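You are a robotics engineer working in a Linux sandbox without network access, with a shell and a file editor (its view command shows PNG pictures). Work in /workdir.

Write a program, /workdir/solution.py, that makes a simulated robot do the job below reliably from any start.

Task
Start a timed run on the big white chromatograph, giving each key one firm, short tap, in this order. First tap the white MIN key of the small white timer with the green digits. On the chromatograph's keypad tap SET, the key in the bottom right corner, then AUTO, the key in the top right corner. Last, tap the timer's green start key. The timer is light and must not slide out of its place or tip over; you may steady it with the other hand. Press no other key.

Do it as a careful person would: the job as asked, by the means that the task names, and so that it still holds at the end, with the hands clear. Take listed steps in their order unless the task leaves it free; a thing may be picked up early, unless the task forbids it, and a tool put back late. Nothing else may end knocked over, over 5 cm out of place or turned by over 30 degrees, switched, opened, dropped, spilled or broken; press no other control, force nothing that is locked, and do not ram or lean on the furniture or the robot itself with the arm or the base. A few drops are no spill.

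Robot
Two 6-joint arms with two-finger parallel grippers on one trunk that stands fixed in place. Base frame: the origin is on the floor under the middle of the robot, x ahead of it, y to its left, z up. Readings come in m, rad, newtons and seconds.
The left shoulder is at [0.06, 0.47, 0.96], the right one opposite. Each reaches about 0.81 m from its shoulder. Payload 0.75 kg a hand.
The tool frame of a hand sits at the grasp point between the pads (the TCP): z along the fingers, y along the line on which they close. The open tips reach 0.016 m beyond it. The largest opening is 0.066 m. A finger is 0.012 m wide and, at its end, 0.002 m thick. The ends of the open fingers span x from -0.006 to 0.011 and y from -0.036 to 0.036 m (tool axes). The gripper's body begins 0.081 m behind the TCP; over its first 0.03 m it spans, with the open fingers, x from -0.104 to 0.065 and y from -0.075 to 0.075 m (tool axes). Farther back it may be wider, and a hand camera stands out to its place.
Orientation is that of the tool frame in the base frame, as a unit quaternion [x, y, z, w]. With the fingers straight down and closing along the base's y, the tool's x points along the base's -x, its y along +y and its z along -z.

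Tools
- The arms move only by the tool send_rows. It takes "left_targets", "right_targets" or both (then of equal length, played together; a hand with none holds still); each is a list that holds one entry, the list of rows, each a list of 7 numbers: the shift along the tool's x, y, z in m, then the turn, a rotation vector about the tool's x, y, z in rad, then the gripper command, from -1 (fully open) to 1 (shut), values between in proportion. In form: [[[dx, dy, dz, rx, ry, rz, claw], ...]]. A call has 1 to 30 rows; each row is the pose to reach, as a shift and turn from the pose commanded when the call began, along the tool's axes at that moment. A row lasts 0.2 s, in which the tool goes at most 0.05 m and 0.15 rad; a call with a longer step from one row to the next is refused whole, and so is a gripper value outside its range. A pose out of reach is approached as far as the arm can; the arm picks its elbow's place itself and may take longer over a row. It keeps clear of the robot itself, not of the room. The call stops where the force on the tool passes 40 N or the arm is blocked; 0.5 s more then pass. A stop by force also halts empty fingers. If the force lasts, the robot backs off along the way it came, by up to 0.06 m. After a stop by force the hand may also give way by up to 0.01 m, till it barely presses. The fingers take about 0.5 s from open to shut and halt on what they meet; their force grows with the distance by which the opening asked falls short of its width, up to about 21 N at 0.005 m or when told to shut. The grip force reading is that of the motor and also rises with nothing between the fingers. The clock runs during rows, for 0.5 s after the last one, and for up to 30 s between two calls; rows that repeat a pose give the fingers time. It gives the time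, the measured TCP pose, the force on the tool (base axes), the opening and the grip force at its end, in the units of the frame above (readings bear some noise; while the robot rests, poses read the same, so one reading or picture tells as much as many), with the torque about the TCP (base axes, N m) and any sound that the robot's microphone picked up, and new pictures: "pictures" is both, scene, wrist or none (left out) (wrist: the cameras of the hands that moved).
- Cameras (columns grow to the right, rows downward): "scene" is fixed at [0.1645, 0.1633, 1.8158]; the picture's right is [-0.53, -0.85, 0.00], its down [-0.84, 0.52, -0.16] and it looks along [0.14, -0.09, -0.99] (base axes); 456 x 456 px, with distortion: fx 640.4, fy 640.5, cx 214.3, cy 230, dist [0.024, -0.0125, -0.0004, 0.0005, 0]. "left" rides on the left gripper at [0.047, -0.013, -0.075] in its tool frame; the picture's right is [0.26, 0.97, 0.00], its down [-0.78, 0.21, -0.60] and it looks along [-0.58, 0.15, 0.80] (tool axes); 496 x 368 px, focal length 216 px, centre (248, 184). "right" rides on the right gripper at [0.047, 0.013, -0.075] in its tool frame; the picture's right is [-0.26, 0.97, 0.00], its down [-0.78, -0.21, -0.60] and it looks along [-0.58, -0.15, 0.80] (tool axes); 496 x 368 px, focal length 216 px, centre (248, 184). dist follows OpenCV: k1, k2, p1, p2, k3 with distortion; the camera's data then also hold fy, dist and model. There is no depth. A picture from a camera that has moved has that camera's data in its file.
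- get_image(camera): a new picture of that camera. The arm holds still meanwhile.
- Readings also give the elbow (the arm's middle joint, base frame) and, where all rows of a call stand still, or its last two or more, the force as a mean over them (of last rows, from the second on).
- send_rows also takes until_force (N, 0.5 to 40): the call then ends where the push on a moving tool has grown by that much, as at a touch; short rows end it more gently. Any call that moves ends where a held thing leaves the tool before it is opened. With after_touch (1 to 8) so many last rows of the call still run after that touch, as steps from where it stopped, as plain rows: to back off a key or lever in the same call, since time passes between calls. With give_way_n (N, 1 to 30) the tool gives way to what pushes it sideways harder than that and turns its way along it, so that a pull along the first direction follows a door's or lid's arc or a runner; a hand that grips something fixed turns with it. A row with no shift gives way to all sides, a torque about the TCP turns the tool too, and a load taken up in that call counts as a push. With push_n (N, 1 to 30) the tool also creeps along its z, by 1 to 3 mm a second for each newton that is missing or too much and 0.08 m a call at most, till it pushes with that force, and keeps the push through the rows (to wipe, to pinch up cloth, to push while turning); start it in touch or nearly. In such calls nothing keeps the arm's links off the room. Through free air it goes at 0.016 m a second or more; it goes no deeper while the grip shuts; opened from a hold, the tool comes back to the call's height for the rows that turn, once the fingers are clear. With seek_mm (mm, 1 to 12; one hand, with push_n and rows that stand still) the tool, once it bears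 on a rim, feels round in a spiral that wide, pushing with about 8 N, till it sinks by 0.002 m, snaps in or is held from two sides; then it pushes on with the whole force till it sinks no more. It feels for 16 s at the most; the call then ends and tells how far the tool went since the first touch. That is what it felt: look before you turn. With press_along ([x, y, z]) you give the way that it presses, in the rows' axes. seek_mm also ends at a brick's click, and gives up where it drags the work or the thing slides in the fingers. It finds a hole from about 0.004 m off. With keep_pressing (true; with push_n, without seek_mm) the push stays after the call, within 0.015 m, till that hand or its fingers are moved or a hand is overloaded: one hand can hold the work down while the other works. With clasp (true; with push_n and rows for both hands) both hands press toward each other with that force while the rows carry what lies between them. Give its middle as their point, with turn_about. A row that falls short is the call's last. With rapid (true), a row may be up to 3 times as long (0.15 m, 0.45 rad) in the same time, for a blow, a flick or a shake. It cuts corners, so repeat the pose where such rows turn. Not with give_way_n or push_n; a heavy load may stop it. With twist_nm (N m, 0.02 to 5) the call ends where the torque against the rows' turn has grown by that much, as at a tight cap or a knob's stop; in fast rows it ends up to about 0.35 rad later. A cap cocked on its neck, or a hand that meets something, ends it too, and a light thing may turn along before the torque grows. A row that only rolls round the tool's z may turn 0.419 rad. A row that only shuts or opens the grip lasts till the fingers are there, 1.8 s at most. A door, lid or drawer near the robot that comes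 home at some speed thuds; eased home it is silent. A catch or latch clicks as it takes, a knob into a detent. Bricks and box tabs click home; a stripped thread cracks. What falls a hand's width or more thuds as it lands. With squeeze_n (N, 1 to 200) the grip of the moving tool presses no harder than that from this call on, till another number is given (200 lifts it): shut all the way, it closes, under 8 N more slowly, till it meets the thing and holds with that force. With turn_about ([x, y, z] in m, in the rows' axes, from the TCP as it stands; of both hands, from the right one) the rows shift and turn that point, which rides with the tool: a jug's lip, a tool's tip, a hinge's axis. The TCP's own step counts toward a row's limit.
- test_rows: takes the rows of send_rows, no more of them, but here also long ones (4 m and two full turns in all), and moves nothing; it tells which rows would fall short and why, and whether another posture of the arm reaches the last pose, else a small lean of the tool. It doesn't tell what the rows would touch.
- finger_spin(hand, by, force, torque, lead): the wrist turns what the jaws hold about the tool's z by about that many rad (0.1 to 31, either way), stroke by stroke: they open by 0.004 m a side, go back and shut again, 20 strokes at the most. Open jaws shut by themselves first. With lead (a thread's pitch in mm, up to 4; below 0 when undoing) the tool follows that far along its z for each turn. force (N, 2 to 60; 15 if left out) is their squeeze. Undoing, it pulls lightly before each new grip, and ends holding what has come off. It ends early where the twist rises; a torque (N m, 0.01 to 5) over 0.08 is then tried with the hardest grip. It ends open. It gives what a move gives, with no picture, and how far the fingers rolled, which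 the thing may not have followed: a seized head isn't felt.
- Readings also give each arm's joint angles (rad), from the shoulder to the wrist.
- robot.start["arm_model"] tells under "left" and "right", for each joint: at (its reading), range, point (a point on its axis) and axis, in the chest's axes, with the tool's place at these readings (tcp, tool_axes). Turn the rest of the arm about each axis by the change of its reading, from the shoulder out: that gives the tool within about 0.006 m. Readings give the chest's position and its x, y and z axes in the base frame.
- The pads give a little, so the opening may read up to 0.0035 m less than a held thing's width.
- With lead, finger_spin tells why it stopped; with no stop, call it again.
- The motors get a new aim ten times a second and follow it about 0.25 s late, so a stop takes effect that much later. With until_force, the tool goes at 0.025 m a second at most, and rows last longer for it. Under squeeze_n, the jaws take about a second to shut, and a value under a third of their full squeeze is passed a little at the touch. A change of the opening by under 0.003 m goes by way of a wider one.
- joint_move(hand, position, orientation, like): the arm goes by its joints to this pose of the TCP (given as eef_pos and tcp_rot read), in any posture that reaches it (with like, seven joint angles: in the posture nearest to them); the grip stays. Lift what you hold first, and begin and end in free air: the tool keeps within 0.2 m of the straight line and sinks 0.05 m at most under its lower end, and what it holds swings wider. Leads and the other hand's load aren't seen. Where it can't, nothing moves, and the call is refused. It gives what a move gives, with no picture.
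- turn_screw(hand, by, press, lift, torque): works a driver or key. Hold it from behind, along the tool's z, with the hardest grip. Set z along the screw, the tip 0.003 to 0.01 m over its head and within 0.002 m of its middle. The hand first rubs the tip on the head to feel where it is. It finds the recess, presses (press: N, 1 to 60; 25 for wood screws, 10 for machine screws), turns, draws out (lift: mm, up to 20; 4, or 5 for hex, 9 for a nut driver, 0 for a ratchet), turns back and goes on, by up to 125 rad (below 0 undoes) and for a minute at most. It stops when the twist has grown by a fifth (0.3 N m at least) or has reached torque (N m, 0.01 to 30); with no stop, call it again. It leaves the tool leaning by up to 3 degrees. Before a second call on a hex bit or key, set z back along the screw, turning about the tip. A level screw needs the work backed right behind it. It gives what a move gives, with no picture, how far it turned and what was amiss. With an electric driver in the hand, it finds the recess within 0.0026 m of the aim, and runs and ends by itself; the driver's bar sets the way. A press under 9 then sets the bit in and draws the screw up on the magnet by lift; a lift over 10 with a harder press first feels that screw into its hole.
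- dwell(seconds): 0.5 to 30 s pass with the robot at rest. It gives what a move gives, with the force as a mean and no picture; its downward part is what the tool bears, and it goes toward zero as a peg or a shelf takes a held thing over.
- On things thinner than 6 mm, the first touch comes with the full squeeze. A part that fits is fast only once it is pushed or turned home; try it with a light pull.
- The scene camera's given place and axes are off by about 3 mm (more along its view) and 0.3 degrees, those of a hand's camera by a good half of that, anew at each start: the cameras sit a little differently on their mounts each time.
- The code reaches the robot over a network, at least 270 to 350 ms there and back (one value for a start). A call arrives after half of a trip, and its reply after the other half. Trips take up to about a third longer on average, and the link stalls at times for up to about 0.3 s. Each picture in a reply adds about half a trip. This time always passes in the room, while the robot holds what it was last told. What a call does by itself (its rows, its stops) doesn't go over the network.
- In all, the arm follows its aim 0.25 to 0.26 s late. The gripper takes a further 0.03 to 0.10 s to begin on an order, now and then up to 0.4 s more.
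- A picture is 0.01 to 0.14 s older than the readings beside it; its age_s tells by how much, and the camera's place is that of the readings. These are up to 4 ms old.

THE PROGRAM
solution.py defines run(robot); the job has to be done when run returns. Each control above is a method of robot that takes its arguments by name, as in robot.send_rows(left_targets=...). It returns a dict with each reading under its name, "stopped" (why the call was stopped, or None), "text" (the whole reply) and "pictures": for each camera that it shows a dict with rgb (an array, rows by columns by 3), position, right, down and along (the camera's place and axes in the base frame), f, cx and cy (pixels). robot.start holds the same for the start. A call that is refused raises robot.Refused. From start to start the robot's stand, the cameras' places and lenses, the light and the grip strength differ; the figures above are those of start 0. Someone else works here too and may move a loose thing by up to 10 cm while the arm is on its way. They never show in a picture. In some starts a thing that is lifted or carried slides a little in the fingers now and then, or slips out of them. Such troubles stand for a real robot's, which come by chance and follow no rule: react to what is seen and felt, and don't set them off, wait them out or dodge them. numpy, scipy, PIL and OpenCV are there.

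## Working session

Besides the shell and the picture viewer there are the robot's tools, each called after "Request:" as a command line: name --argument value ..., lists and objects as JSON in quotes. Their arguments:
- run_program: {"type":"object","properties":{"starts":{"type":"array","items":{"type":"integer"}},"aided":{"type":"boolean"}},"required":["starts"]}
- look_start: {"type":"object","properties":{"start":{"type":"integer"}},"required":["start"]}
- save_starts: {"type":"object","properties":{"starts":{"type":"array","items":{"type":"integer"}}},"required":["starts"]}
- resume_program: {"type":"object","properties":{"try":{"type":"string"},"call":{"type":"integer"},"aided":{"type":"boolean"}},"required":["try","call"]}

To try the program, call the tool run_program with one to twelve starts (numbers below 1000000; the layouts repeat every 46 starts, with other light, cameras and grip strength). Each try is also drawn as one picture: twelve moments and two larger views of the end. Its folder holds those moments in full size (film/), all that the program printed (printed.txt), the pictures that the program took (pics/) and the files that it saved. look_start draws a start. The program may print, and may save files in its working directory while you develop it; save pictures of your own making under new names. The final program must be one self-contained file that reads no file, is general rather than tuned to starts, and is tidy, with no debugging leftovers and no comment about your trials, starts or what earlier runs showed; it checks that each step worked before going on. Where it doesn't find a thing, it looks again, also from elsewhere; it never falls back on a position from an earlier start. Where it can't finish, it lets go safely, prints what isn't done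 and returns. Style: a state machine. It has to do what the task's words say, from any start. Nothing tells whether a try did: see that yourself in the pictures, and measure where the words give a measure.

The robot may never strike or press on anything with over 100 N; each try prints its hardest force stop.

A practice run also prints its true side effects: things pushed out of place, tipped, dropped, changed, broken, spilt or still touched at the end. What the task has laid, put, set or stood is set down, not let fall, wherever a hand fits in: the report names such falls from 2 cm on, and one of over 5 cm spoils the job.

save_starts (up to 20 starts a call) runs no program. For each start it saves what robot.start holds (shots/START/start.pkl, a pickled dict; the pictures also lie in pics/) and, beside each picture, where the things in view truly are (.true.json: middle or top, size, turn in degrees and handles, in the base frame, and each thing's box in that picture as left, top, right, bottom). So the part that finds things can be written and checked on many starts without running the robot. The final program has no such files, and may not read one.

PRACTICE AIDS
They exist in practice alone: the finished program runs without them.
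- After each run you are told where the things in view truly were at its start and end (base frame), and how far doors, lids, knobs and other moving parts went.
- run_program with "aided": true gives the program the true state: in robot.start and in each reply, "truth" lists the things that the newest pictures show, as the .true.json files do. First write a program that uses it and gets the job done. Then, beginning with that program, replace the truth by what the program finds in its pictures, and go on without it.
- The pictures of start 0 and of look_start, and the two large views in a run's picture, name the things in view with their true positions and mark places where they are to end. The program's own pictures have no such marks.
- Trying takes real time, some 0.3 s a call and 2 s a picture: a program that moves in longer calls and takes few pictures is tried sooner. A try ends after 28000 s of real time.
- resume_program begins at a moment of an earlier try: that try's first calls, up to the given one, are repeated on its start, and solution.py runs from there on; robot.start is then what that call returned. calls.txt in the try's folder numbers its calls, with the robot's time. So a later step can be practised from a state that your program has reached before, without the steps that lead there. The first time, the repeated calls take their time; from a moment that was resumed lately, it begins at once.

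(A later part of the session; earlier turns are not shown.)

Request:
run_program --starts '[308,304,302,101,305,112]' --aided true

```text
start 308: the program ran to its end; ended at 892 s after 477 calls; force stops 8, the hardest at 40 N; side effects: none; picture: runs/042_start308/film.png
truly, at the start (base frame, m): timer min key middle [0.501, -0.05, 0.738], slid to -0.0 (shut 0.0, open 0.002); set key on the white chromatograph middle [0.432, 0.138, 0.837], slid to -0.0 (shut 0.0, open 0.002); auto key on the white chromatograph middle [0.432, 0.138, 1.017], slid to -0.0 (shut 0.0, open 0.002); timer start key middle [0.501, -0.08, 0.738], slid to -0.0 (shut 0.0, open 0.002); stop key on the white chromatograph middle [0.432, 0.184, 1.017], slid to -0.0 (shut 0.0, open 0.002); start key on the white chromatograph middle [0.432, 0.23, 1.017], slid to -0.0 (shut 0.0, open 0.002); cool key on the white chromatograph middle [0.432, 0.184, 0.981], slid to -0.0 (shut 0.0, open 0.002); heat key on the white chromatograph middle [0.432, 0.23, 0.981], slid to -0.0 (shut 0.0, open 0.002); ignite key on the white chromatograph middle [0.432, 0.138, 0.981], slid to -0.0 (shut 0.0, open 0.002); eight key on the white chromatograph middle [0.432, 0.184, 0.945], slid to -0.0 (shut 0.0, open 0.002); seven key on the white chromatograph middle [0.432, 0.23, 0.945], slid to -0.0 (shut 0.0, open 0.002); nine key on the white chromatograph middle [0.432, 0.138, 0.945], slid to -0.0 (shut 0.0, open 0.002); wash vial middle [0.505, 0.15, 1.223], turned -91.0 degrees; five key on the white chromatograph middle [0.432, 0.184, 0.909], slid to -0.0 (shut 0.0, open 0.002); four key on the white chromatograph middle [0.432, 0.23, 0.909], slid to -0.0 (shut 0.0, open 0.002);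 six key on the white chromatograph middle [0.432, 0.138, 0.909], slid to -0.0 (shut 0.0, open 0.002)
truly, at the end (base frame, m): timer min key middle [0.531, -0.038, 0.738], slid to -0.0 (shut 0.0, open 0.002); set key on the white chromatograph middle [0.432, 0.138, 0.837], slid to -0.0 (shut 0.0, open 0.002); auto key on the white chromatograph middle [0.432, 0.138, 1.017], slid to -0.0 (shut 0.0, open 0.002); timer start key middle [0.528, -0.068, 0.738], slid to -0.0 (shut 0.0, open 0.002); timer clear key middle [0.525, -0.098, 0.738], slid to -0.0 (shut 0.0, open 0.002); bench timer middle [0.552, -0.07, 0.737], turned -95.0 degrees; stop key on the white chromatograph middle [0.432, 0.184, 1.017], slid to -0.0 (shut 0.0, open 0.002); start key on the white chromatograph middle [0.432, 0.23, 1.017], slid to -0.0 (shut 0.0, open 0.002); space key on the keyboard middle [0.622, -0.106, 0.728], slid to -0.0 (shut 0.0, open 0.003); left alt key on the keyboard middle [0.629, -0.021, 0.728], slid to -0.0 (shut 0.0, open 0.003); left fn key on the keyboard middle [0.631, 0.004, 0.728], slid to -0.0 (shut 0.0, open 0.003); v key on the keyboard middle [0.645, -0.072, 0.728], slid to -0.0 (shut 0.0, open 0.003); b key on the keyboard middle [0.643, -0.092, 0.728], slid to -0.0 (shut 0.0, open 0.003); c key on the keyboard middle [0.647, -0.051, 0.728], slid to -0.0 (shut 0.0, open 0.003); n key on the keyboard middle [0.642, -0.113, 0.728], slid to -0.0 (shut 0.0, open 0.003); x key on the keyboard middle [0.649, -0.031, 0.728], slid to -0.0 (shut 0.0, open 0.003)
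truly, parts that move: timer min key slides from 0 (shut) to 2 (open) mm: -0 at the start, -0 to 0.7 on the way, -0 at the end; set key on the white chromatograph slides from 0 (shut) to 2 (open) mm: -0 at the start, -0 to -0 on the way, -0 at the end; auto key on the white chromatograph slides from 0 (shut) to 2 (open) mm: -0 at the start, -0 to -0 on the way, -0 at the end; timer start key slides from 0 (shut) to 2 (open) mm: -0 at the start, -0 to -0 on the way, -0 at the end; stop key on the white chromatograph slides from 0 (shut) to 2 (open) mm: -0 at the start, -0 to -0 on the way, -0 at the end; start key on the white chromatograph slides from 0 (shut) to 2 (open) mm: -0 at the start, -0 to -0 on the way, -0 at the end; cool key on the white chromatograph slides from 0 (shut) to 2 (open) mm: -0 at the start, -0 to -0 on the way, -0 at the end; heat key on the white chromatograph slides from 0 (shut) to 2 (open) mm: -0 at the start, -0 to -0 on the way, -0 at the end

start 304: the program ran to its end; ended at 880 s after 473 calls; force stops 6, the hardest at 40 N; side effects: none; picture: runs/042_start304/film.png
truly, at the start (base frame, m): timer min key middle [0.501, -0.05, 0.738], slid to -0.0 (shut 0.0, open 0.002); set key on the white chromatograph middle [0.432, 0.138, 0.837], slid to -0.0 (shut 0.0, open 0.002); auto key on the white chromatograph middle [0.432, 0.138, 1.017], slid to -0.0 (shut 0.0, open 0.002); timer start key middle [0.501, -0.08, 0.738], slid to -0.0 (shut 0.0, open 0.002); stop key on the white chromatograph middle [0.432, 0.184, 1.017], slid to -0.0 (shut 0.0, open 0.002); start key on the white chromatograph middle [0.432, 0.23, 1.017], slid to -0.0 (shut 0.0, open 0.002); cool key on the white chromatograph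 middle [0.432, 0.184, 0.981], slid to -0.0 (shut 0.0, open 0.002); ignite key on the white chromatograph middle [0.432, 0.138, 0.981], slid to -0.0 (shut 0.0, open 0.002); heat key on the white chromatograph middle [0.432, 0.23, 0.981], slid to -0.0 (shut 0.0, open 0.002); eight key on the white chromatograph middle [0.432, 0.184, 0.945], slid to -0.0 (shut 0.0, open 0.002); nine key on the white chromatograph middle [0.432, 0.138, 0.945], slid to -0.0 (shut 0.0, open 0.002); seven key on the white chromatograph middle [0.432, 0.23, 0.945], slid to -0.0 (shut 0.0, open 0.002); wash vial middle [0.505, 0.15, 1.223], turned -91.0 degrees; five key on the white chromatograph middle [0.432, 0.184, 0.909], slid to -0.0 (shut 0.0, open 0.002); six key on the white chromatograph middle [0.432, 0.138, 0.909], slid to -0.0 (shut 0.0, open 0.002); sampler carousel middle [0.54, 0.185, 1.214], turned to 0.0 degrees (shut 0.0, open 360.0)
truly, at the end (base frame, m): timer min key middle [0.523, -0.04, 0.738], slid to -0.0 (shut 0.0, open 0.002); set key on the white chromatograph middle [0.432, 0.138, 0.837], slid to -0.0 (shut 0.0, open 0.002); auto key on the white chromatograph middle [0.432, 0.138, 1.017], slid to -0.0 (shut 0.0, open 0.002); timer start key middle [0.519, -0.07, 0.738], slid to -0.0 (shut 0.0, open 0.002); timer clear key middle [0.515, -0.099, 0.738], slid to -0.0 (shut 0.0, open 0.002); bench timer middle [0.543, -0.073, 0.737], turned -98.0 degrees; stop key on the white chromatograph middle [0.432, 0.184, 1.017], slid to -0.0 (shut 0.0, open 0.002); start key on the white chromatograph middle [0.432, 0.23, 1.017], slid to -0.0 (shut 0.0, open 0.002); left alt key on the keyboard middle [0.622, -0.024, 0.728], slid to -0.0 (shut 0.0, open 0.003); space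 key on the keyboard middle [0.617, -0.108, 0.728], slid to -0.0 (shut 0.0, open 0.003); left fn key on the keyboard middle [0.624, 0.002, 0.728], slid to -0.0 (shut 0.0, open 0.003); cool key on the white chromatograph middle [0.432, 0.184, 0.981], slid to -0.0 (shut 0.0, open 0.002); v key on the keyboard middle [0.64, -0.073, 0.728], slid to -0.0 (shut 0.0, open 0.003); c key on the keyboard middle [0.641, -0.053, 0.728], slid to -0.0 (shut 0.0, open 0.003); b key on the keyboard middle [0.638, -0.094, 0.728], slid to -0.0 (shut 0.0, open 0.003); x key on the keyboard middle [0.642, -0.033, 0.728], slid to -0.0 (shut 0.0, open 0.003)
truly, parts that move: timer min key slides from 0 (shut) to 2 (open) mm: -0 at the start, -0 to 2 on the way, -0 at the end; set key on the white chromatograph slides from 0 (shut) to 2 (open) mm: -0 at the start, -0 to -0 on the way, -0 at the end; auto key on the white chromatograph slides from 0 (shut) to 2 (open) mm: -0 at the start, -0 to -0 on the way, -0 at the end; timer start key slides from 0 (shut) to 2 (open) mm: -0 at the start, -0 to -0 on the way, -0 at the end; stop key on the white chromatograph slides from 0 (shut) to 2 (open) mm: -0 at the start, -0 to -0 on the way, -0 at the end; start key on the white chromatograph slides from 0 (shut) to 2 (open) mm: -0 at the start, -0 to -0 on the way, -0 at the end; cool key on the white chromatograph slides from 0 (shut) to 2 (open) mm: -0 at the start, -0 to -0 on the way, -0 at the end; ignite key on the white chromatograph slides from 0 (shut) to 2 (open) mm: -0 at the start, -0 to -0 on the way, -0 at the end

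start 302: the program ran to its end; ended at 879 s after 469 calls; force stops 4, the hardest at 40 N; side effects: none; picture: runs/042_start302/film.png
truly, at the start (base frame, m): timer min key middle [0.501, -0.05, 0.738], slid to -0.0 (shut 0.0, open 0.002); set key on the white chromatograph middle [0.432, 0.138, 0.837], slid to -0.0 (shut 0.0, open 0.002); auto key on the white chromatograph middle [0.432, 0.138, 1.017], slid to -0.0 (shut 0.0, open 0.002); timer start key middle [0.501, -0.08, 0.738], slid to -0.0 (shut 0.0, open 0.002); stop key on the white chromatograph middle [0.432, 0.184, 1.017], slid to -0.0 (shut 0.0, open 0.002); start key on the white chromatograph middle [0.432, 0.23, 1.017], slid to -0.0 (shut 0.0, open 0.002); cool key on the white chromatograph middle [0.432, 0.184, 0.981], slid to -0.0 (shut 0.0, open 0.002); heat key on the white chromatograph middle [0.432, 0.23, 0.981], slid to -0.0 (shut 0.0, open 0.002); ignite key on the white chromatograph middle [0.432, 0.138, 0.981], slid to -0.0 (shut 0.0, open 0.002); eight key on the white chromatograph middle [0.432, 0.184, 0.945], slid to -0.0 (shut 0.0, open 0.002); seven key on the white chromatograph middle [0.432, 0.23, 0.945], slid to -0.0 (shut 0.0, open 0.002); nine key on the white chromatograph middle [0.432, 0.138, 0.945], slid to -0.0 (shut 0.0, open 0.002); five key on the white chromatograph middle [0.432, 0.184, 0.909], slid to -0.0 (shut 0.0, open 0.002); four key on the white chromatograph middle [0.432, 0.23, 0.909], slid to -0.0 (shut 0.0, open 0.002); six key on the white chromatograph middle [0.432, 0.138, 0.909], slid to -0.0 (shut 0.0, open 0.002); sampler carousel middle [0.54, 0.185, 1.214], turned to 0.0 degrees (shut 0.0, open 360.0)
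truly, at the end (base frame, m): timer min key middle [0.53, -0.027, 0.738], slid to -0.0 (shut 0.0, open 0.002); set key on the white chromatograph middle [0.432, 0.138, 0.837], slid to -0.0 (shut 0.0, open 0.002); auto key on the white chromatograph middle [0.432, 0.138, 1.017], slid to -0.0 (shut 0.0, open 0.002); timer start key middle [0.526, -0.056, 0.738], slid to -0.0 (shut 0.0, open 0.002); timer clear key middle [0.522, -0.086, 0.738], slid to -0.0 (shut 0.0, open 0.002); bench timer middle [0.55, -0.06, 0.737], turned -98.0 degrees; stop key on the white chromatograph middle [0.432, 0.184, 1.017], slid to -0.0 (shut 0.0, open 0.002); start key on the white chromatograph middle [0.432, 0.23, 1.017], slid to -0.0 (shut 0.0, open 0.002); left alt key on the keyboard middle [0.629, -0.021, 0.728], slid to -0.0 (shut 0.0, open 0.003); space key on the keyboard middle [0.622, -0.105, 0.728], slid to -0.0 (shut 0.0, open 0.003); left fn key on the keyboard middle [0.631, 0.004, 0.728], slid to -0.0 (shut 0.0, open 0.003); c key on the keyboard middle [0.647, -0.051, 0.728], slid to -0.0 (shut 0.0, open 0.003); v key on the keyboard middle [0.645, -0.071, 0.728], slid to -0.0 (shut 0.0, open 0.003); x key on the keyboard middle [0.649, -0.031, 0.728], slid to -0.0 (shut 0.0, open 0.003); b key on the keyboard middle [0.643, -0.092, 0.728], slid to -0.0 (shut 0.0, open 0.003); three key on the white chromatograph middle [0.432, 0.138, 0.873], slid to -0.0 (shut 0.0, open 0.002)
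truly, parts that move: timer min key slides from 0 (shut) to 2 (open) mm: -0 at the start, -0 to 0.6 on the way, -0 at the end; set key on the white chromatograph slides from 0 (shut) to 2 (open) mm: -0 at the start, -0 to -0 on the way, -0 at the end; auto key on the white chromatograph slides from 0 (shut) to 2 (open) mm: -0 at the start, -0 to -0 on the way, -0 at the end; timer start key slides from 0 (shut) to 2 (open) mm: -0 at the start, -0 to -0 on the way, -0 at the end; stop key on the white chromatograph slides from 0 (shut) to 2 (open) mm: -0 at the start, -0 to -0 on the way, -0 at the end; start key on the white chromatograph slides from 0 (shut) to 2 (open) mm: -0 at the start, -0 to -0 on the way, -0 at the end; cool key on the white chromatograph slides from 0 (shut) to 2 (open) mm: -0 at the start, -0 to -0 on the way, -0 at the end; heat key on the white chromatograph slides from 0 (shut) to 2 (open) mm: -0 at the start, -0 to -0 on the way, -0 at the end

start 101: the program ran to its end; ended at 896 s after 489 calls; force stops 7, the hardest at 40 N; side effects: none; picture: runs/042_start101/film.png
truly, at the start (base frame, m): timer min key middle [0.501, 0.0, 0.738], slid to -0.0 (shut 0.0, open 0.002); set key on the white chromatograph middle [0.432, 0.188, 0.837], slid to -0.0 (shut 0.0, open 0.002); auto key on the white chromatograph middle [0.432, 0.188, 1.017], slid to -0.0 (shut 0.0, open 0.002); timer start key middle [0.501, -0.03, 0.738], slid to -0.0 (shut 0.0, open 0.002); start key on the white chromatograph middle [0.432, 0.28, 1.017], slid to -0.0 (shut 0.0, open 0.002); stop key on the white chromatograph middle [0.432, 0.234, 1.017], slid to -0.0 (shut 0.0, open 0.002); wash vial middle [0.505, 0.2, 1.223],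 turned -91.0 degrees; heat key on the white chromatograph middle [0.432, 0.28, 0.981], slid to -0.0 (shut 0.0, open 0.002); cool key on the white chromatograph middle [0.432, 0.234, 0.981], slid to -0.0 (shut 0.0, open 0.002); sampler carousel middle [0.54, 0.235, 1.214], turned to 0.0 degrees (shut 0.0, open 360.0); disc tray middle [0.502, -0.573, 1.04], slid to 0.0 (shut 0.0, open 0.145); ignite key on the white chromatograph middle [0.432, 0.188, 0.981], slid to -0.0 (shut 0.0, open 0.002); seven key on the white chromatograph middle [0.432, 0.28, 0.945], slid to -0.0 (shut 0.0, open 0.002); eight key on the white chromatograph middle [0.432, 0.234, 0.945], slid to -0.0 (shut 0.0, open 0.002); nine key on the white chromatograph middle [0.432, 0.188, 0.945], slid to -0.0 (shut 0.0, open 0.002); wash vial middle [0.575, 0.2, 1.223], turned -104.0 degrees
truly, at the end (base frame, m): timer min key middle [0.536, 0.024, 0.738], slid to -0.0 (shut 0.0, open 0.002); set key on the white chromatograph middle [0.432, 0.188, 0.837], slid to -0.0 (shut 0.0, open 0.002); auto key on the white chromatograph middle [0.432, 0.188, 1.017], slid to -0.0 (shut 0.0, open 0.002); timer start key middle [0.532, -0.006, 0.738], slid to -0.0 (shut 0.0, open 0.002); timer clear key middle [0.528, -0.036, 0.738], slid to -0.0 (shut 0.0, open 0.002); bench timer middle [0.556, -0.009, 0.737], turned -98.0 degrees; space key on the keyboard middle [0.625, -0.052, 0.728], slid to -0.0 (shut 0.0, open 0.003); left fn key on the keyboard middle [0.638, 0.058, 0.728], slid to -0.0 (shut 0.0, open 0.003); v key on the keyboard middle [0.649, -0.018, 0.728], slid to -0.0 (shut 0.0, open 0.003); c key on the keyboard middle [0.652, 0.002, 0.728], slid to -0.0 (shut 0.0, open 0.003); b key on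 the keyboard middle [0.647, -0.039, 0.728], slid to -0.0 (shut 0.0, open 0.003); x key on the keyboard middle [0.654, 0.022, 0.728], slid to -0.0 (shut 0.0, open 0.003); n key on the keyboard middle [0.644, -0.059, 0.728], slid to -0.0 (shut 0.0, open 0.003); three key on the white chromatograph middle [0.432, 0.188, 0.873], slid to -0.0 (shut 0.0, open 0.002); z key on the keyboard middle [0.657, 0.043, 0.728], slid to -0.0 (shut 0.0, open 0.003); m key on the keyboard middle [0.642, -0.08, 0.728], slid to -0.0 (shut 0.0, open 0.003)
truly, parts that move: timer min key slides from 0 (shut) to 2 (open) mm: -0 at the start, -0 to 2 on the way, -0 at the end; set key on the white chromatograph slides from 0 (shut) to 2 (open) mm: -0 at the start, -0 to -0 on the way, -0 at the end; auto key on the white chromatograph slides from 0 (shut) to 2 (open) mm: -0 at the start, -0 to -0 on the way, -0 at the end; timer start key slides from 0 (shut) to 2 (open) mm: -0 at the start, -0 to -0 on the way, -0 at the end; start key on the white chromatograph slides from 0 (shut) to 2 (open) mm: -0 at the start, -0 to -0 on the way, -0 at the end; stop key on the white chromatograph slides from 0 (shut) to 2 (open) mm: -0 at the start, -0 to -0 on the way, -0 at the end; heat key on the white chromatograph slides from 0 (shut) to 2 (open) mm: -0 at the start, -0 to -0 on the way, -0 at the end; cool key on the white chromatograph slides from 0 (shut) to 2 (open) mm: -0 at the start, -0 to -0 on the way, -0 at the end

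start 305: the program ran to its end; ended at 881 s after 480 calls; force stops 15, the hardest at 40 N; side effects: none; picture: runs/042_start305/film.png
truly, at the start (base frame, m): timer min key middle [0.501, -0.05, 0.738], slid to -0.0 (shut 0.0, open 0.002); set key on the white chromatograph middle [0.432, 0.138, 0.837], slid to -0.0 (shut 0.0, open 0.002); auto key on the white chromatograph middle [0.432, 0.138, 1.017], slid to -0.0 (shut 0.0, open 0.002); timer start key middle [0.501, -0.08, 0.738], slid to -0.0 (shut 0.0, open 0.002); start key on the white chromatograph middle [0.432, 0.23, 1.017], slid to -0.0 (shut 0.0, open 0.002); stop key on the white chromatograph middle [0.432, 0.184, 1.017], slid to -0.0 (shut 0.0, open 0.002); heat key on the white chromatograph middle [0.432, 0.23, 0.981], slid to -0.0 (shut 0.0, open 0.002); cool key on the white chromatograph middle [0.432, 0.184, 0.981], slid to -0.0 (shut 0.0, open 0.002); ignite key on the white chromatograph middle [0.432, 0.138, 0.981], slid to -0.0 (shut 0.0, open 0.002); seven key on the white chromatograph middle [0.432, 0.23, 0.945], slid to -0.0 (shut 0.0, open 0.002); eight key on the white chromatograph middle [0.432, 0.184, 0.945], slid to -0.0 (shut 0.0, open 0.002); nine key on the white chromatograph middle [0.432, 0.138, 0.945], slid to -0.0 (shut 0.0, open 0.002); four key on the white chromatograph middle [0.432, 0.23, 0.909], slid to -0.0 (shut 0.0, open 0.002); five key on the white chromatograph middle [0.432, 0.184, 0.909], slid to -0.0 (shut 0.0, open 0.002); six key on the white chromatograph middle [0.432, 0.138, 0.909], slid to -0.0 (shut 0.0, open 0.002); sampler carousel middle [0.54, 0.185, 1.214], turned to 0.0 degrees (shut 0.0, open 360.0)
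truly, at the end (base frame, m): timer min key middle [0.541, -0.024, 0.738], slid to -0.0 (shut 0.0, open 0.002); set key on the white chromatograph middle [0.432, 0.138, 0.837], slid to -0.0 (shut 0.0, open 0.002); auto key on the white chromatograph middle [0.432, 0.138, 1.017], slid to -0.0 (shut 0.0, open 0.002); timer start key middle [0.536, -0.054, 0.738], slid to -0.0 (shut 0.0, open 0.002); timer clear key middle [0.532, -0.083, 0.738], slid to -0.0 (shut 0.0, open 0.002); bench timer middle [0.56, -0.057, 0.737], turned -98.0 degrees; space key on the keyboard middle [0.627, -0.099, 0.728], slid to -0.0 (shut 0.0, open 0.003); left alt key on the keyboard middle [0.64, -0.015, 0.728], slid to -0.0 (shut 0.0, open 0.003); start key on the white chromatograph middle [0.432, 0.23, 1.017], slid to -0.0 (shut 0.0, open 0.002); stop key on the white chromatograph middle [0.432, 0.184, 1.017], slid to -0.0 (shut 0.0, open 0.002); left fn key on the keyboard middle [0.643, 0.01, 0.728], slid to -0.0 (shut 0.0, open 0.003); c key on the keyboard middle [0.656, -0.046, 0.728], slid to -0.0 (shut 0.0, open 0.003); three key on the white chromatograph middle [0.432, 0.138, 0.873], slid to -0.0 (shut 0.0, open 0.002); x key on the keyboard middle [0.659, -0.026, 0.728], slid to -0.0 (shut 0.0, open 0.003); m key on the keyboard middle [0.644, -0.127, 0.728], slid to -0.0 (shut 0.0, open 0.003); z key on the keyboard middle [0.662, -0.006, 0.728], slid to -0.0 (shut 0.0, open 0.003)
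truly, parts that move: timer min key slides from 0 (shut) to 2 (open) mm: -0 at the start, -0 to 1.3 on the way, -0 at the end; set key on the white chromatograph slides from 0 (shut) to 2 (open) mm: -0 at the start, -0 to -0 on the way, -0 at the end; auto key on the white chromatograph slides from 0 (shut) to 2 (open) mm: -0 at the start, -0 to -0 on the way, -0 at the end; timer start key slides from 0 (shut) to 2 (open) mm: -0 at the start, -0 to -0 on the way, -0 at the end; start key on the white chromatograph slides from 0 (shut) to 2 (open) mm: -0 at the start, -0 to -0 on the way, -0 at the end; stop key on the white chromatograph slides from 0 (shut) to 2 (open) mm: -0 at the start, -0 to -0 on the way, -0 at the end; heat key on the white chromatograph slides from 0 (shut) to 2 (open) mm: -0 at the start, -0 to -0 on the way, -0 at the end; cool key on the white chromatograph slides from 0 (shut) to 2 (open) mm: -0 at the start, -0 to -0 on the way, -0 at the end

start 112: the program ran to its end; ended at 883 s after 472 calls; force stops 9, the hardest at 40 N; side effects: none; picture: runs/042_start112/film.png
truly, at the start (base frame, m): timer min key middle [0.501, -0.05, 0.738], slid to -0.0 (shut 0.0, open 0.002); set key on the white chromatograph middle [0.432, 0.138, 0.837], slid to -0.0 (shut 0.0, open 0.002); auto key on the white chromatograph middle [0.432, 0.138, 1.017], slid to -0.0 (shut 0.0, open 0.002); timer start key middle [0.501, -0.08, 0.738], slid to -0.0 (shut 0.0, open 0.002); stop key on the white chromatograph middle [0.432, 0.184, 1.017], slid to -0.0 (shut 0.0, open 0.002); start key on the white chromatograph middle [0.432, 0.23, 1.017], slid to -0.0 (shut 0.0, open 0.002); cool key on the white chromatograph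 middle [0.432, 0.184, 0.981], slid to -0.0 (shut 0.0, open 0.002); ignite key on the white chromatograph middle [0.432, 0.138, 0.981], slid to -0.0 (shut 0.0, open 0.002); heat key on the white chromatograph middle [0.432, 0.23, 0.981], slid to -0.0 (shut 0.0, open 0.002); eight key on the white chromatograph middle [0.432, 0.184, 0.945], slid to -0.0 (shut 0.0, open 0.002); nine key on the white chromatograph middle [0.432, 0.138, 0.945], slid to -0.0 (shut 0.0, open 0.002); wash vial middle [0.505, 0.15, 1.223], turned -91.0 degrees; seven key on the white chromatograph middle [0.432, 0.23, 0.945], slid to -0.0 (shut 0.0, open 0.002); five key on the white chromatograph middle [0.432, 0.184, 0.909], slid to -0.0 (shut 0.0, open 0.002); sampler carousel middle [0.54, 0.185, 1.214], turned to 0.0 degrees (shut 0.0, open 360.0); six key on the white chromatograph middle [0.432, 0.138, 0.909], slid to -0.0 (shut 0.0, open 0.002)
truly, at the end (base frame, m): timer min key middle [0.536, -0.031, 0.738], slid to -0.0 (shut 0.0, open 0.002); set key on the white chromatograph middle [0.432, 0.138, 0.837], slid to -0.0 (shut 0.0, open 0.002); auto key on the white chromatograph middle [0.432, 0.138, 1.017], slid to -0.0 (shut 0.0, open 0.002); timer start key middle [0.533, -0.06, 0.738], slid to -0.0 (shut 0.0, open 0.002); timer clear key middle [0.529, -0.09, 0.738], slid to -0.0 (shut 0.0, open 0.002); bench timer middle [0.556, -0.063, 0.737], turned -97.0 degrees; stop key on the white chromatograph middle [0.432, 0.184, 1.017], slid to -0.0 (shut 0.0, open 0.002); start key on the white chromatograph middle [0.432, 0.23, 1.017], slid to -0.0 (shut 0.0, open 0.002); space key on the keyboard middle [0.625, -0.102, 0.728], slid to -0.0 (shut 0.0, open 0.003); cool key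 on the white chromatograph middle [0.432, 0.184, 0.981], slid to -0.0 (shut 0.0, open 0.002); ignite key on the white chromatograph middle [0.432, 0.138, 0.981], slid to -0.0 (shut 0.0, open 0.002); heat key on the white chromatograph middle [0.432, 0.23, 0.981], slid to -0.0 (shut 0.0, open 0.002); left fn key on the keyboard middle [0.638, 0.008, 0.728], slid to -0.0 (shut 0.0, open 0.003); v key on the keyboard middle [0.649, -0.069, 0.728], slid to -0.0 (shut 0.0, open 0.003); b key on the keyboard middle [0.647, -0.089, 0.728], slid to -0.0 (shut 0.0, open 0.003); c key on the keyboard middle [0.652, -0.048, 0.728], slid to -0.0 (shut 0.0, open 0.003)
truly, parts that move: timer min key slides from 0 (shut) to 2 (open) mm: -0 at the start, -0 to 1.7 on the way, -0 at the end; set key on the white chromatograph slides from 0 (shut) to 2 (open) mm: -0 at the start, -0 to -0 on the way, -0 at the end; auto key on the white chromatograph slides from 0 (shut) to 2 (open) mm: -0 at the start, -0 to -0 on the way, -0 at the end; timer start key slides from 0 (shut) to 2 (open) mm: -0 at the start, -0 to -0 on the way, -0 at the end; stop key on the white chromatograph slides from 0 (shut) to 2 (open) mm: -0 at the start, -0 to -0 on the way, -0 at the end; start key on the white chromatograph slides from 0 (shut) to 2 (open) mm: -0 at the start, -0 to -0 on the way, -0 at the end; cool key on the white chromatograph slides from 0 (shut) to 2 (open) mm: -0 at the start, -0 to -0 on the way, -0 at the end; ignite key on the white chromatograph slides from 0 (shut) to 2 (open) mm: -0 at the start, -0 to -0 on the way, -0 at the end
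```

```bash
cd /workdir && cp final_v37.py solution.py; python3 res15.py 042 step dd n
```

```text
042_start101 clicks [ 7 61 21  1  2] counts [ 7 82  3] stops 7 errs 0 drift [35. 24. 31. 24.]
042_start112 clicks [ 0 75 15  2] counts [ 0 88  3  1] stops 9 errs 0 drift [35. 19. 32. 20.]
042_start302 clicks [ 0 80  9  3] counts [ 0 92] stops 4 errs 0 drift [29. 23. 25. 24.]
042_start304 clicks [ 0 85  7] counts [ 0 89  3] stops 6 errs 0 drift [22. 10. 18. 10.]
042_start305 clicks [ 0 70 15  5  2] counts [ 0 88  4] stops 15 errs 0 drift [40. 26. 35. 26.]
042_start308 clicks [ 0 76 15  1] counts [ 0 90  2] stops 8 errs 0 drift [30. 12. 27. 12.]
noclick 7/552 0:-9.21 pitch:+0.35 yaw:-1.77 roll:-0.45 way:+0.97 wy:+0.30 dd:-0.25 depth:-0.08 step:+0.02 ow:-0.55 oy:+0.11 ol:-0.11 n:+3.36 se 0.67
2click 98/552 0:-1.61 pitch:+0.08 yaw:-0.00 roll:+0.21 way:-0.40 wy:+0.08 dd:+0.06 depth:+0.14 step:+0.13 ow:+0.21 oy:-0.12 ol:-0.00 n:-0.10 se 0.12
stop 49/552 0:-2.48 pitch:+0.02 yaw:-0.11 roll:+0.22 way:-0.20 wy:+0.06 dd:+0.10 depth:+0.22 step:+0.20 ow:+0.26 oy:-0.14 ol:-0.11 n:-0.10 se 0.16
miss 7/552 0:-9.21 pitch:+0.35 yaw:-1.77 roll:-0.45 way:+0.97 wy:+0.30 dd:-0.25 depth:-0.08 step:+0.02 ow:-0.55 oy:+0.11 ol:-0.11 n:+3.36 se 0.67
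2count 16/552 0:-3.96 pitch:+0.44 yaw:-0.16 roll:+0.02 way:-0.01 wy:-0.04 dd:+0.44 depth:+0.11 step:-0.07 ow:-0.19 oy:+0.14 ol:-0.62 n:+0.03 se 0.31
  dd -0.9: z2 c16 s6 m2 d1 | -0.3: z2 c18 s9 m2 d1 | 0.3: z2 c17 s10 m2 d5 | 0.9: z0 c26 s10 m0 d5 | 1.5: z1 c21 s14 m1 d4
  step 12.4: z1 c13 s4 m1 d3 | 15.3: z2 c18 s9 m2 d2 | 18.5: z1 c22 s9 m1 d1 | 21.6: z1 c19 s13 m1 d6 | 24.5: z2 c26 s14 m2 d4
  n 9.0: z0 c21 s7 m0 d3 | 27.0: z0 c19 s11 m0 d3 | 45.5: z0 c22 s16 m0 d5 | 64.0: z0 c22 s10 m0 d4 | 82.0: z7 c17 s8 m7 d2
[((0, 0, 0), 7), ((1, 1, 0), 439), ((1, 1, 1), 4), ((1, 2, 0), 3), ((1, 2, 1), 1), ((2, 1, 0), 52), ((2, 1, 1), 21), ((2, 2, 0), 2), ((2, 2, 1), 6), ((2, 3, 1), 1), ((3, 1, 1), 10), ((3, 2, 1), 2), ((4, 1, 1), 3), ((4, 2, 1), 1)]
```

```bash
cd /workdir; ls; cat mk.sh; cat part_main.py
```

```text
chk.py
dg.py
dg2.py
e1.py
e2.py
e3.py
exp_common.py
fcal.py
final_v37.py
g1.py
g2.py
g3.py
kin.py
mk.sh
mont.py
part_dev.py
part_main.py
part_main_v24.py
part_vision.py
pics
pool.py
r15s.py
res.py
res12.py
res13.py
res15.py
res2.py
res4.py
res7.py
res8.py
runs
shots
show.py
sol.py
sol_old.py
solution.py
start0
t1.py
t10.py
t11.py
t1b.py
t2.py
t3.py
t4.py
t5.py
t6.py
t7.py
t8.py
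t9.py
tmp
tr.py
v.py
x1.py
x10.py
x11.py
x12.py
x13.py
x14.py
x15.py
x15a.py
x15b.py
x15c.py
x2.py
x3.py
x4.py
x5.py
x6.py
x7.py
x8.py
x9.py
cd /workdir; if [ "$1" = final ]; then cat part_vision.py part_main.py > solution.py; else cat part_vision.py part_main.py part_dev.py $1 > solution.py; fi; cat part_vision.py part_main.py > sol.py; python3 -c "import solution"


# ---------------------------------------------------------------- moving

class Arm:
    """One arm with its hand's camera.

    Friction keeps each joint a little behind its command, on the side that it came from (`lean`).
    Every row leads by that much, so that short moves and reversals come out true.
    """

    def __init__(self, robot, side):
        self.robot, self.side = robot, side
        start = robot.start
        model = start["arm_model"][side]
        chest = Pose(np.array(start["chest position"]), np.array(start["chest axes"]).T)
        self.turning = np.any(model["axis"], axis=1)
        self.rest = np.array(model["at"])[self.turning]
        self.pivots = chest.place(model["point"])[self.turning]
        self.hinges = unit(np.array(model["axis"])[self.turning] @ chest.axes.T)
        self.rest_tool = Pose(chest.place(model["tcp"]), squared_up(chest.axes @ np.array(model["tool_axes"]).T))
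        self.shoulder = self.pivots[1]
        self.lean = np.zeros(6)
        self.grip = OPEN
        self.clicked = False
        self.take_readings(start)

        self.mount = self.tool.holding(View(start["pictures"][side]).pose)
        self.mount_measured = False
        self.brightest = 0
        self.take_picture(start)

    def take_readings(self, reply):
        self.tool = Pose(np.array(reply[f"{self.side}_eef_pos"]),
                         Rotation.from_quat(reply[f"{self.side}_tcp_rot"]).as_matrix())
        self.joints = self.inverse(self.tool, np.array(reply[f"{self.side}_joint angles"])[self.turning])
        self.opening = reply[f"{self.side}_opening"]

    def take_picture(self, reply):
        self.view = View(reply["pictures"][self.side], self.tool.carry(self.mount))
        if self.grip == OPEN and not self.mount_measured:
            self.brightest = np.maximum(self.brightest, self.view.rgb.max(2))
            seat = camera_seat(self.view, self.brightest, self.tool, self.opening)
            if seat is not None:
                self.mount, self.mount_measured = seat, True
                self.view.pose = self.tool.carry(self.mount)
        self.view.hide_fingers(self.tool, self.opening)

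    def forward(self, joints):
        """The tool's pose and the Jacobian at these joint angles."""
        link = Pose(np.zeros(3), np.eye(3))
        pivots, hinges = [], []
        for pivot, hinge, angle in zip(self.pivots, self.hinges, joints - self.rest):
            pivots.append(link.place(pivot))
            hinges.append(link.axes @ hinge)
            link = link.moved(by=hinges[-1] * angle, about=pivots[-1])
        tool = link.carry(self.rest_tool)
        return tool, np.hstack([np.cross(hinges, tool.at - pivots), hinges]).T

    def inverse(self, pose, joints):
        for _ in range(40):
            tool, jacobian = self.forward(joints)
            error = np.append(*tool.way_to(pose))
            if np.abs(error).max() < 1e-6:
                break
            step = np.linalg.solve(jacobian.T @ jacobian + 1e-5 * np.eye(6), jacobian.T @ error)
            joints = joints + step * min(1, 0.3 / np.abs(step).max())
        return joints

    def ease(self, pose):
        """How freely the tool can move at a pose: 0 out of reach, or with a straight elbow or wrist."""
        tool, jacobian = self.forward(self.inverse(pose, self.joints))
        return np.linalg.svd(jacobian)[1][-1] * (np.linalg.norm(tool.at - pose.at) < MM)

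    def command(self, joints, lean):
        outreach = np.linalg.norm((self.forward(joints)[0].at - self.shoulder)[:2])
        return self.forward(joints + lean * (JOINT_LAG + JOINT_LAG_PER_M * outreach))[0]

    def play(self, poses, **options):
        """Go through these poses in one call: one a row, or two rows where the lead makes the step too long."""
        joints, lean = self.joints, self.lean
        origin = self.command(joints, lean)
        longest = LONGEST_ROW * (3 if options.get("rapid") else 1)
        rows = [np.zeros(6)]
        for pose in poses:
            step = self.inverse(pose, joints) - joints
            joints, lean = joints + step, np.where(np.abs(step) > 2e-4, np.sign(step), lean)
            row = (np.array(origin.way_to(self.command(joints, lean))) @ origin.axes).ravel()
            parts = 1 + int(np.linalg.norm((row - rows[-1])[:3]) / longest)
            rows.extend(np.linspace(rows[-1], row, parts + 1)[1:])
        targets = [[[*row.tolist(), self.grip] for row in rows[1:]]]
        reply = self.robot.send_rows(**{f"{self.side}_targets": targets}, **options)
        self.lean = np.zeros(6) if reply["stopped"] else lean
        self.clicked |= "click" in (reply.get("heard") or "")
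        self.take_readings(reply)
        return reply

    def move(self, *goals, grip):
        """Go in straight lines through the goals, come to rest and take a picture."""
        poses = [self.tool]
        for goal in goals:
            begin = poses[-1]
            shift, by = begin.way_to(goal)
            count = int(np.ceil(max(np.linalg.norm(shift) / 0.022, np.linalg.norm(by) / 0.08, 1)))
            poses += [begin.moved(shift * part, by * part) for part in np.arange(1, count + 1) / count]
        poses = poses[1:] + poses[-1:] * (2 if grip == self.grip else max(2, 7 - len(poses)))
        self.grip = grip
        while poses:
            reply = self.play(poses[:POSES_A_CALL], pictures="none" if poses[POSES_A_CALL:] else "wrist")
            if reply["stopped"]:
                raise Trouble(f"the {self.side} arm was stopped: {reply['stopped']}")
            poses = poses[POSES_A_CALL:]
        self.take_picture(reply)


# ---------------------------------------------------------------- the job

def pointing(pitch, yaw, roll=0):
    """Tool axes for fingers that point so many degrees down and to the left, with the camera underneath."""
    return turn(UP * yaw * DEG) @ turn([0, (90 + pitch) * DEG, 0]) @ turn([0, 0, roll * DEG])


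def heading_for(pitch, yaw):
    return pointing(pitch, yaw)[:, 2]


# side: the arm that works this panel. attitudes: the hand's angles to it, best first.
# way: the fingertip's direction onto a key. rebound: its shift off the key, which must not drag on it.
# surveys: the distances from which the whole panel is looked at. aside: the shift that then clears the hand.
# lookouts: places close to the trunk, with pitch and yaw, from which to search.
Station = namedtuple("Station", "face side attitudes way rebound surveys aside lookouts")

# The timer is tapped steeply from above, so that the push holds it to the bench.
AT_TIMER = Station(
    TIMER, "right", attitudes=[(50, 18, -4), (52, 25, -4), (50, 35), (55, 5), (45, 45)],
    way=heading_for(66, -8), rebound=-0.066 * heading_for(70, -18),
    surveys=(0.13, 0.085), aside=(-0.06, -0.08, 0.11),
    lookouts=[(0.27, -0.12, 1.00, 75, 10), (0.27, 0.02, 1.02, 80, 20), (0.27, -0.30, 1.00, 70, 10),
              (0.27, -0.08, 0.92, 55, 15), (0.27, -0.45, 1.05, 75, 0)])
AT_KEYPAD = Station(
    KEYPAD, "left", attitudes=[(20, -8, 14), (25, -25, 14)],
    way=heading_for(2, 3), rebound=-0.060 * heading_for(10, -12),
    surveys=(0.12,), aside=(-0.01, 0.02, 0.02),
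    lookouts=[(0.27, 0.24, 1.08, 50, -12), (0.28, 0.20, 1.02, 30, -15), (0.27, 0.08, 1.06, 45, -25),
              (0.28, 0.36, 1.08, 50, -10)])

# depth: how far below the key's top the fingertip is sent. The lagging arm turns back about halfway there.
Step = namedtuple("Step", "station label depth")
STEPS = [Step(AT_TIMER, "MIN", 9.6 * MM), Step(AT_KEYPAD, "SET", 7.5 * MM),
         Step(AT_KEYPAD, "AUTO", 9.5 * MM), Step(AT_TIMER, "START", 9.6 * MM)]

State = Enum("State", "FIND SURVEY CHECK AIM TAP RETREAT CLEAR RECOVER GIVE_UP DONE")


class Job:
    """For each key: FIND, SURVEY, CHECK, then AIM, TAP, RETREAT and CHECK again till the tap has taken."""

    def __init__(self, robot):
        self.robot = robot
        self.arms = {side: Arm(robot, side) for side in ("left", "right")}
        self.steps = list(STEPS)
        self.station = self.steps[0].station
        self.panel = None  # pose of the panel in hand, as this arm's readings have it
        self.attitude = None  # the tool's axes for tapping it
        self.minutes_before = None
        self.taps = 0
        self.troubles = 0

    def run(self):
        state = State.FIND
        while state is not State.DONE:
            try:
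                state = getattr(self, state.name.lower())()
            except (Trouble, self.robot.Refused) as trouble:
                print(f"{state.name}: {trouble}")
                self.troubles += 1
                if state is State.GIVE_UP:
                    return
                state = State.RECOVER if self.troubles <= MOST_TROUBLES else State.GIVE_UP

    @property
    def arm(self):
        return self.arms[self.station.side]

    @property
    def key(self):
        return self.station.face.keys[self.steps[0].label]

    @property
    def more_to_do_here(self):
        return bool(self.steps) and self.steps[0].station is self.station

    @property
    def stance(self):
        """How the panel is turned from one that stands level and faces the robot."""
        return self.panel.axes @ self.station.face.level_axes.T

    def before(self, point, distance):
        """The tool's pose with the fingertip so far short of a point of the panel."""
        tip = self.panel.place(point) - distance * self.stance @ self.station.way
        return Pose(tip - self.attitude @ TIP, self.attitude)

    def survey_pose(self, distance):
        return self.before((0, 0, 0), distance)

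    def choose_attitude(self):
        options = []
        for angles in self.station.attitudes:
            self.attitude = self.stance @ pointing(*angles)
            ease = min(map(self.arm.ease, (self.before(self.key, 0), self.survey_pose(self.station.surveys[0]))))
            options.append((min(ease, ENOUGH_EASE), self.attitude))
        ease, self.attitude = max(options, key=lambda option: option[0])
        if ease == 0:
            raise Trouble(f"the {self.station.face.name} is out of reach")

    def follow_panel(self, reach, sway, marks):
        fix = track(self.station.face, self.arm.view, self.panel, reach, sway)
        if fix is None or fix.marks < marks:
            raise Trouble(f"the {self.station.face.name} is not where it was last seen")
        self.panel = fix.pose

    def back_off(self):
        """Draw shut fingers back from the panel, till they are free to open."""
        for _ in range(4):
            if self.arm.grip == OPEN or -self.panel.local(self.arm.tool.place(TIP))[2] > FREE_GAP:
                return
            self.arm.play([self.arm.tool.moved(self.stance @ self.station.rebound)], rapid=True)
        raise Trouble(f"the fingers don't come free of the {self.station.face.name}")

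    def drawn_in(self):
        """The tool's pose near the trunk, where a hand that still points straight down has room to swing."""
        tool = self.arm.tool
        hanging = tool.axes[2, 2] < -np.cos(10 * DEG)
        return tool.moved([min(NEAR_TRUNK - tool.at[0], 0) * hanging, 0, 0])

    def views(self):
        """Ever more pictures to search: the hand's own, the room's, then those from the lookouts."""
        yield self.arm.view
        yield View(self.robot.get_image(camera="scene")["pictures"]["scene"])
        for *at, pitch, yaw in self.station.lookouts:
            self.arm.move(self.drawn_in(), Pose(np.array(at), pointing(pitch, yaw)), grip=OPEN)
            yield self.arm.view

    def timer_runs(self):
        seconds = read_digit(self.arm.view, self.panel, SECONDS)
        for _ in range(3):
            self.arm.move(self.arm.tool, grip=OPEN)
            if read_digit(self.arm.view, self.panel, SECONDS) != seconds:
                return True
        return False

    def tap_took(self):
        if self.station is AT_KEYPAD:
            return self.arm.clicked
        minutes = read_digit(self.arm.view, self.panel, MINUTES)
        if self.steps[0].label == "START":
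            return minutes != self.minutes_before and self.timer_runs()
        if minutes > self.minutes_before + 1:
            print(f"The MIN key bounced: the timer went from {self.minutes_before} to {minutes} minutes.")
        return minutes != self.minutes_before

    # ------------------------------------------------------------ the states

    def find(self):
        for view in self.views():
            self.panel = spot(self.station.face, view, self.arm.shoulder)
            if self.panel is not None and self.arm.mount_measured:
                return State.SURVEY
        raise Trouble(f"the {self.station.face.name} was not found")

    def survey(self):
        for distance in self.station.surveys:
            for _ in range(3):
                self.choose_attitude()
                self.arm.move(self.drawn_in(), self.survey_pose(distance), grip=OPEN)
                self.panel = spot(self.station.face, self.arm.view, self.arm.shoulder) or self.panel
                self.follow_panel(12, 5 * DEG, marks=3)
                self.follow_panel(4, 5 * DEG, marks=4)
                if np.linalg.norm(self.survey_pose(distance).at - self.arm.tool.at) < 0.3 * distance:
                    break
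            else:
                raise Trouble(f"the hand doesn't get in front of the {self.station.face.name}")
        return State.CHECK

    def check(self):
        if self.taps == 0:
            if self.station is AT_TIMER:
                self.minutes_before = read_digit(self.arm.view, self.panel, MINUTES)
            return State.AIM
        if not self.tap_took():
            return State.AIM if self.taps < MOST_TAPS else State.GIVE_UP
        self.steps.pop(0)
        self.taps = self.troubles = 0
        return State.CHECK if self.more_to_do_here else State.CLEAR

    def aim(self):
        self.choose_attitude()
        for distance, tolerance in APPROACH:
            for _ in range(4):
                self.arm.move(self.before(self.key, distance), grip=SHUT)
                self.follow_panel(15, 0.5 * DEG, marks=2)
                if np.linalg.norm(self.before(self.key, distance).place(TIP) - self.arm.tool.place(TIP)) < tolerance:
                    break
            else:
                raise Trouble("the fingertip doesn't settle in front of the key")
        if self.arm.opening > 3 * MM:
            raise Trouble("the fingers are not shut")
        return State.TAP

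    def tap(self):
        """In and out in one call, with no rest between: a fingertip that lingers slips and makes the key chatter."""
        self.attitude = self.arm.tool.axes
        depth = self.steps[0].depth + self.taps * DEEPER
        self.arm.clicked = False
        self.arm.play([self.before(self.key, PRESS_STEP - depth), self.before(self.key, -depth),
                       self.before(self.key, 0).moved(self.stance @ self.station.rebound)], rapid=True)
        self.taps += 1
        return State.RETREAT

    def retreat(self):
        self.back_off()
        self.arm.move(self.survey_pose(self.station.surveys[-1]), grip=OPEN)
        self.follow_panel(15, 3 * DEG, marks=4)
        return State.CHECK

    def clear(self):
        self.arm.move(self.arm.tool.moved(self.station.aside), grip=OPEN)
        if not self.steps:
            return State.DONE
        self.station = self.steps[0].station
        return State.FIND

    def recover(self):
        self.back_off()
        self.arm.move(self.arm.tool, grip=OPEN)
        return State.FIND if self.more_to_do_here else State.CLEAR

    def give_up(self):
        left = [f"{step.label} on the {step.station.face.name}" for step in self.steps]
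        print("Not done:", ", ".join(left) or "moving the hand aside")
        self.back_off()
        return State.DONE


def run(robot):
    Job(robot).run()
```

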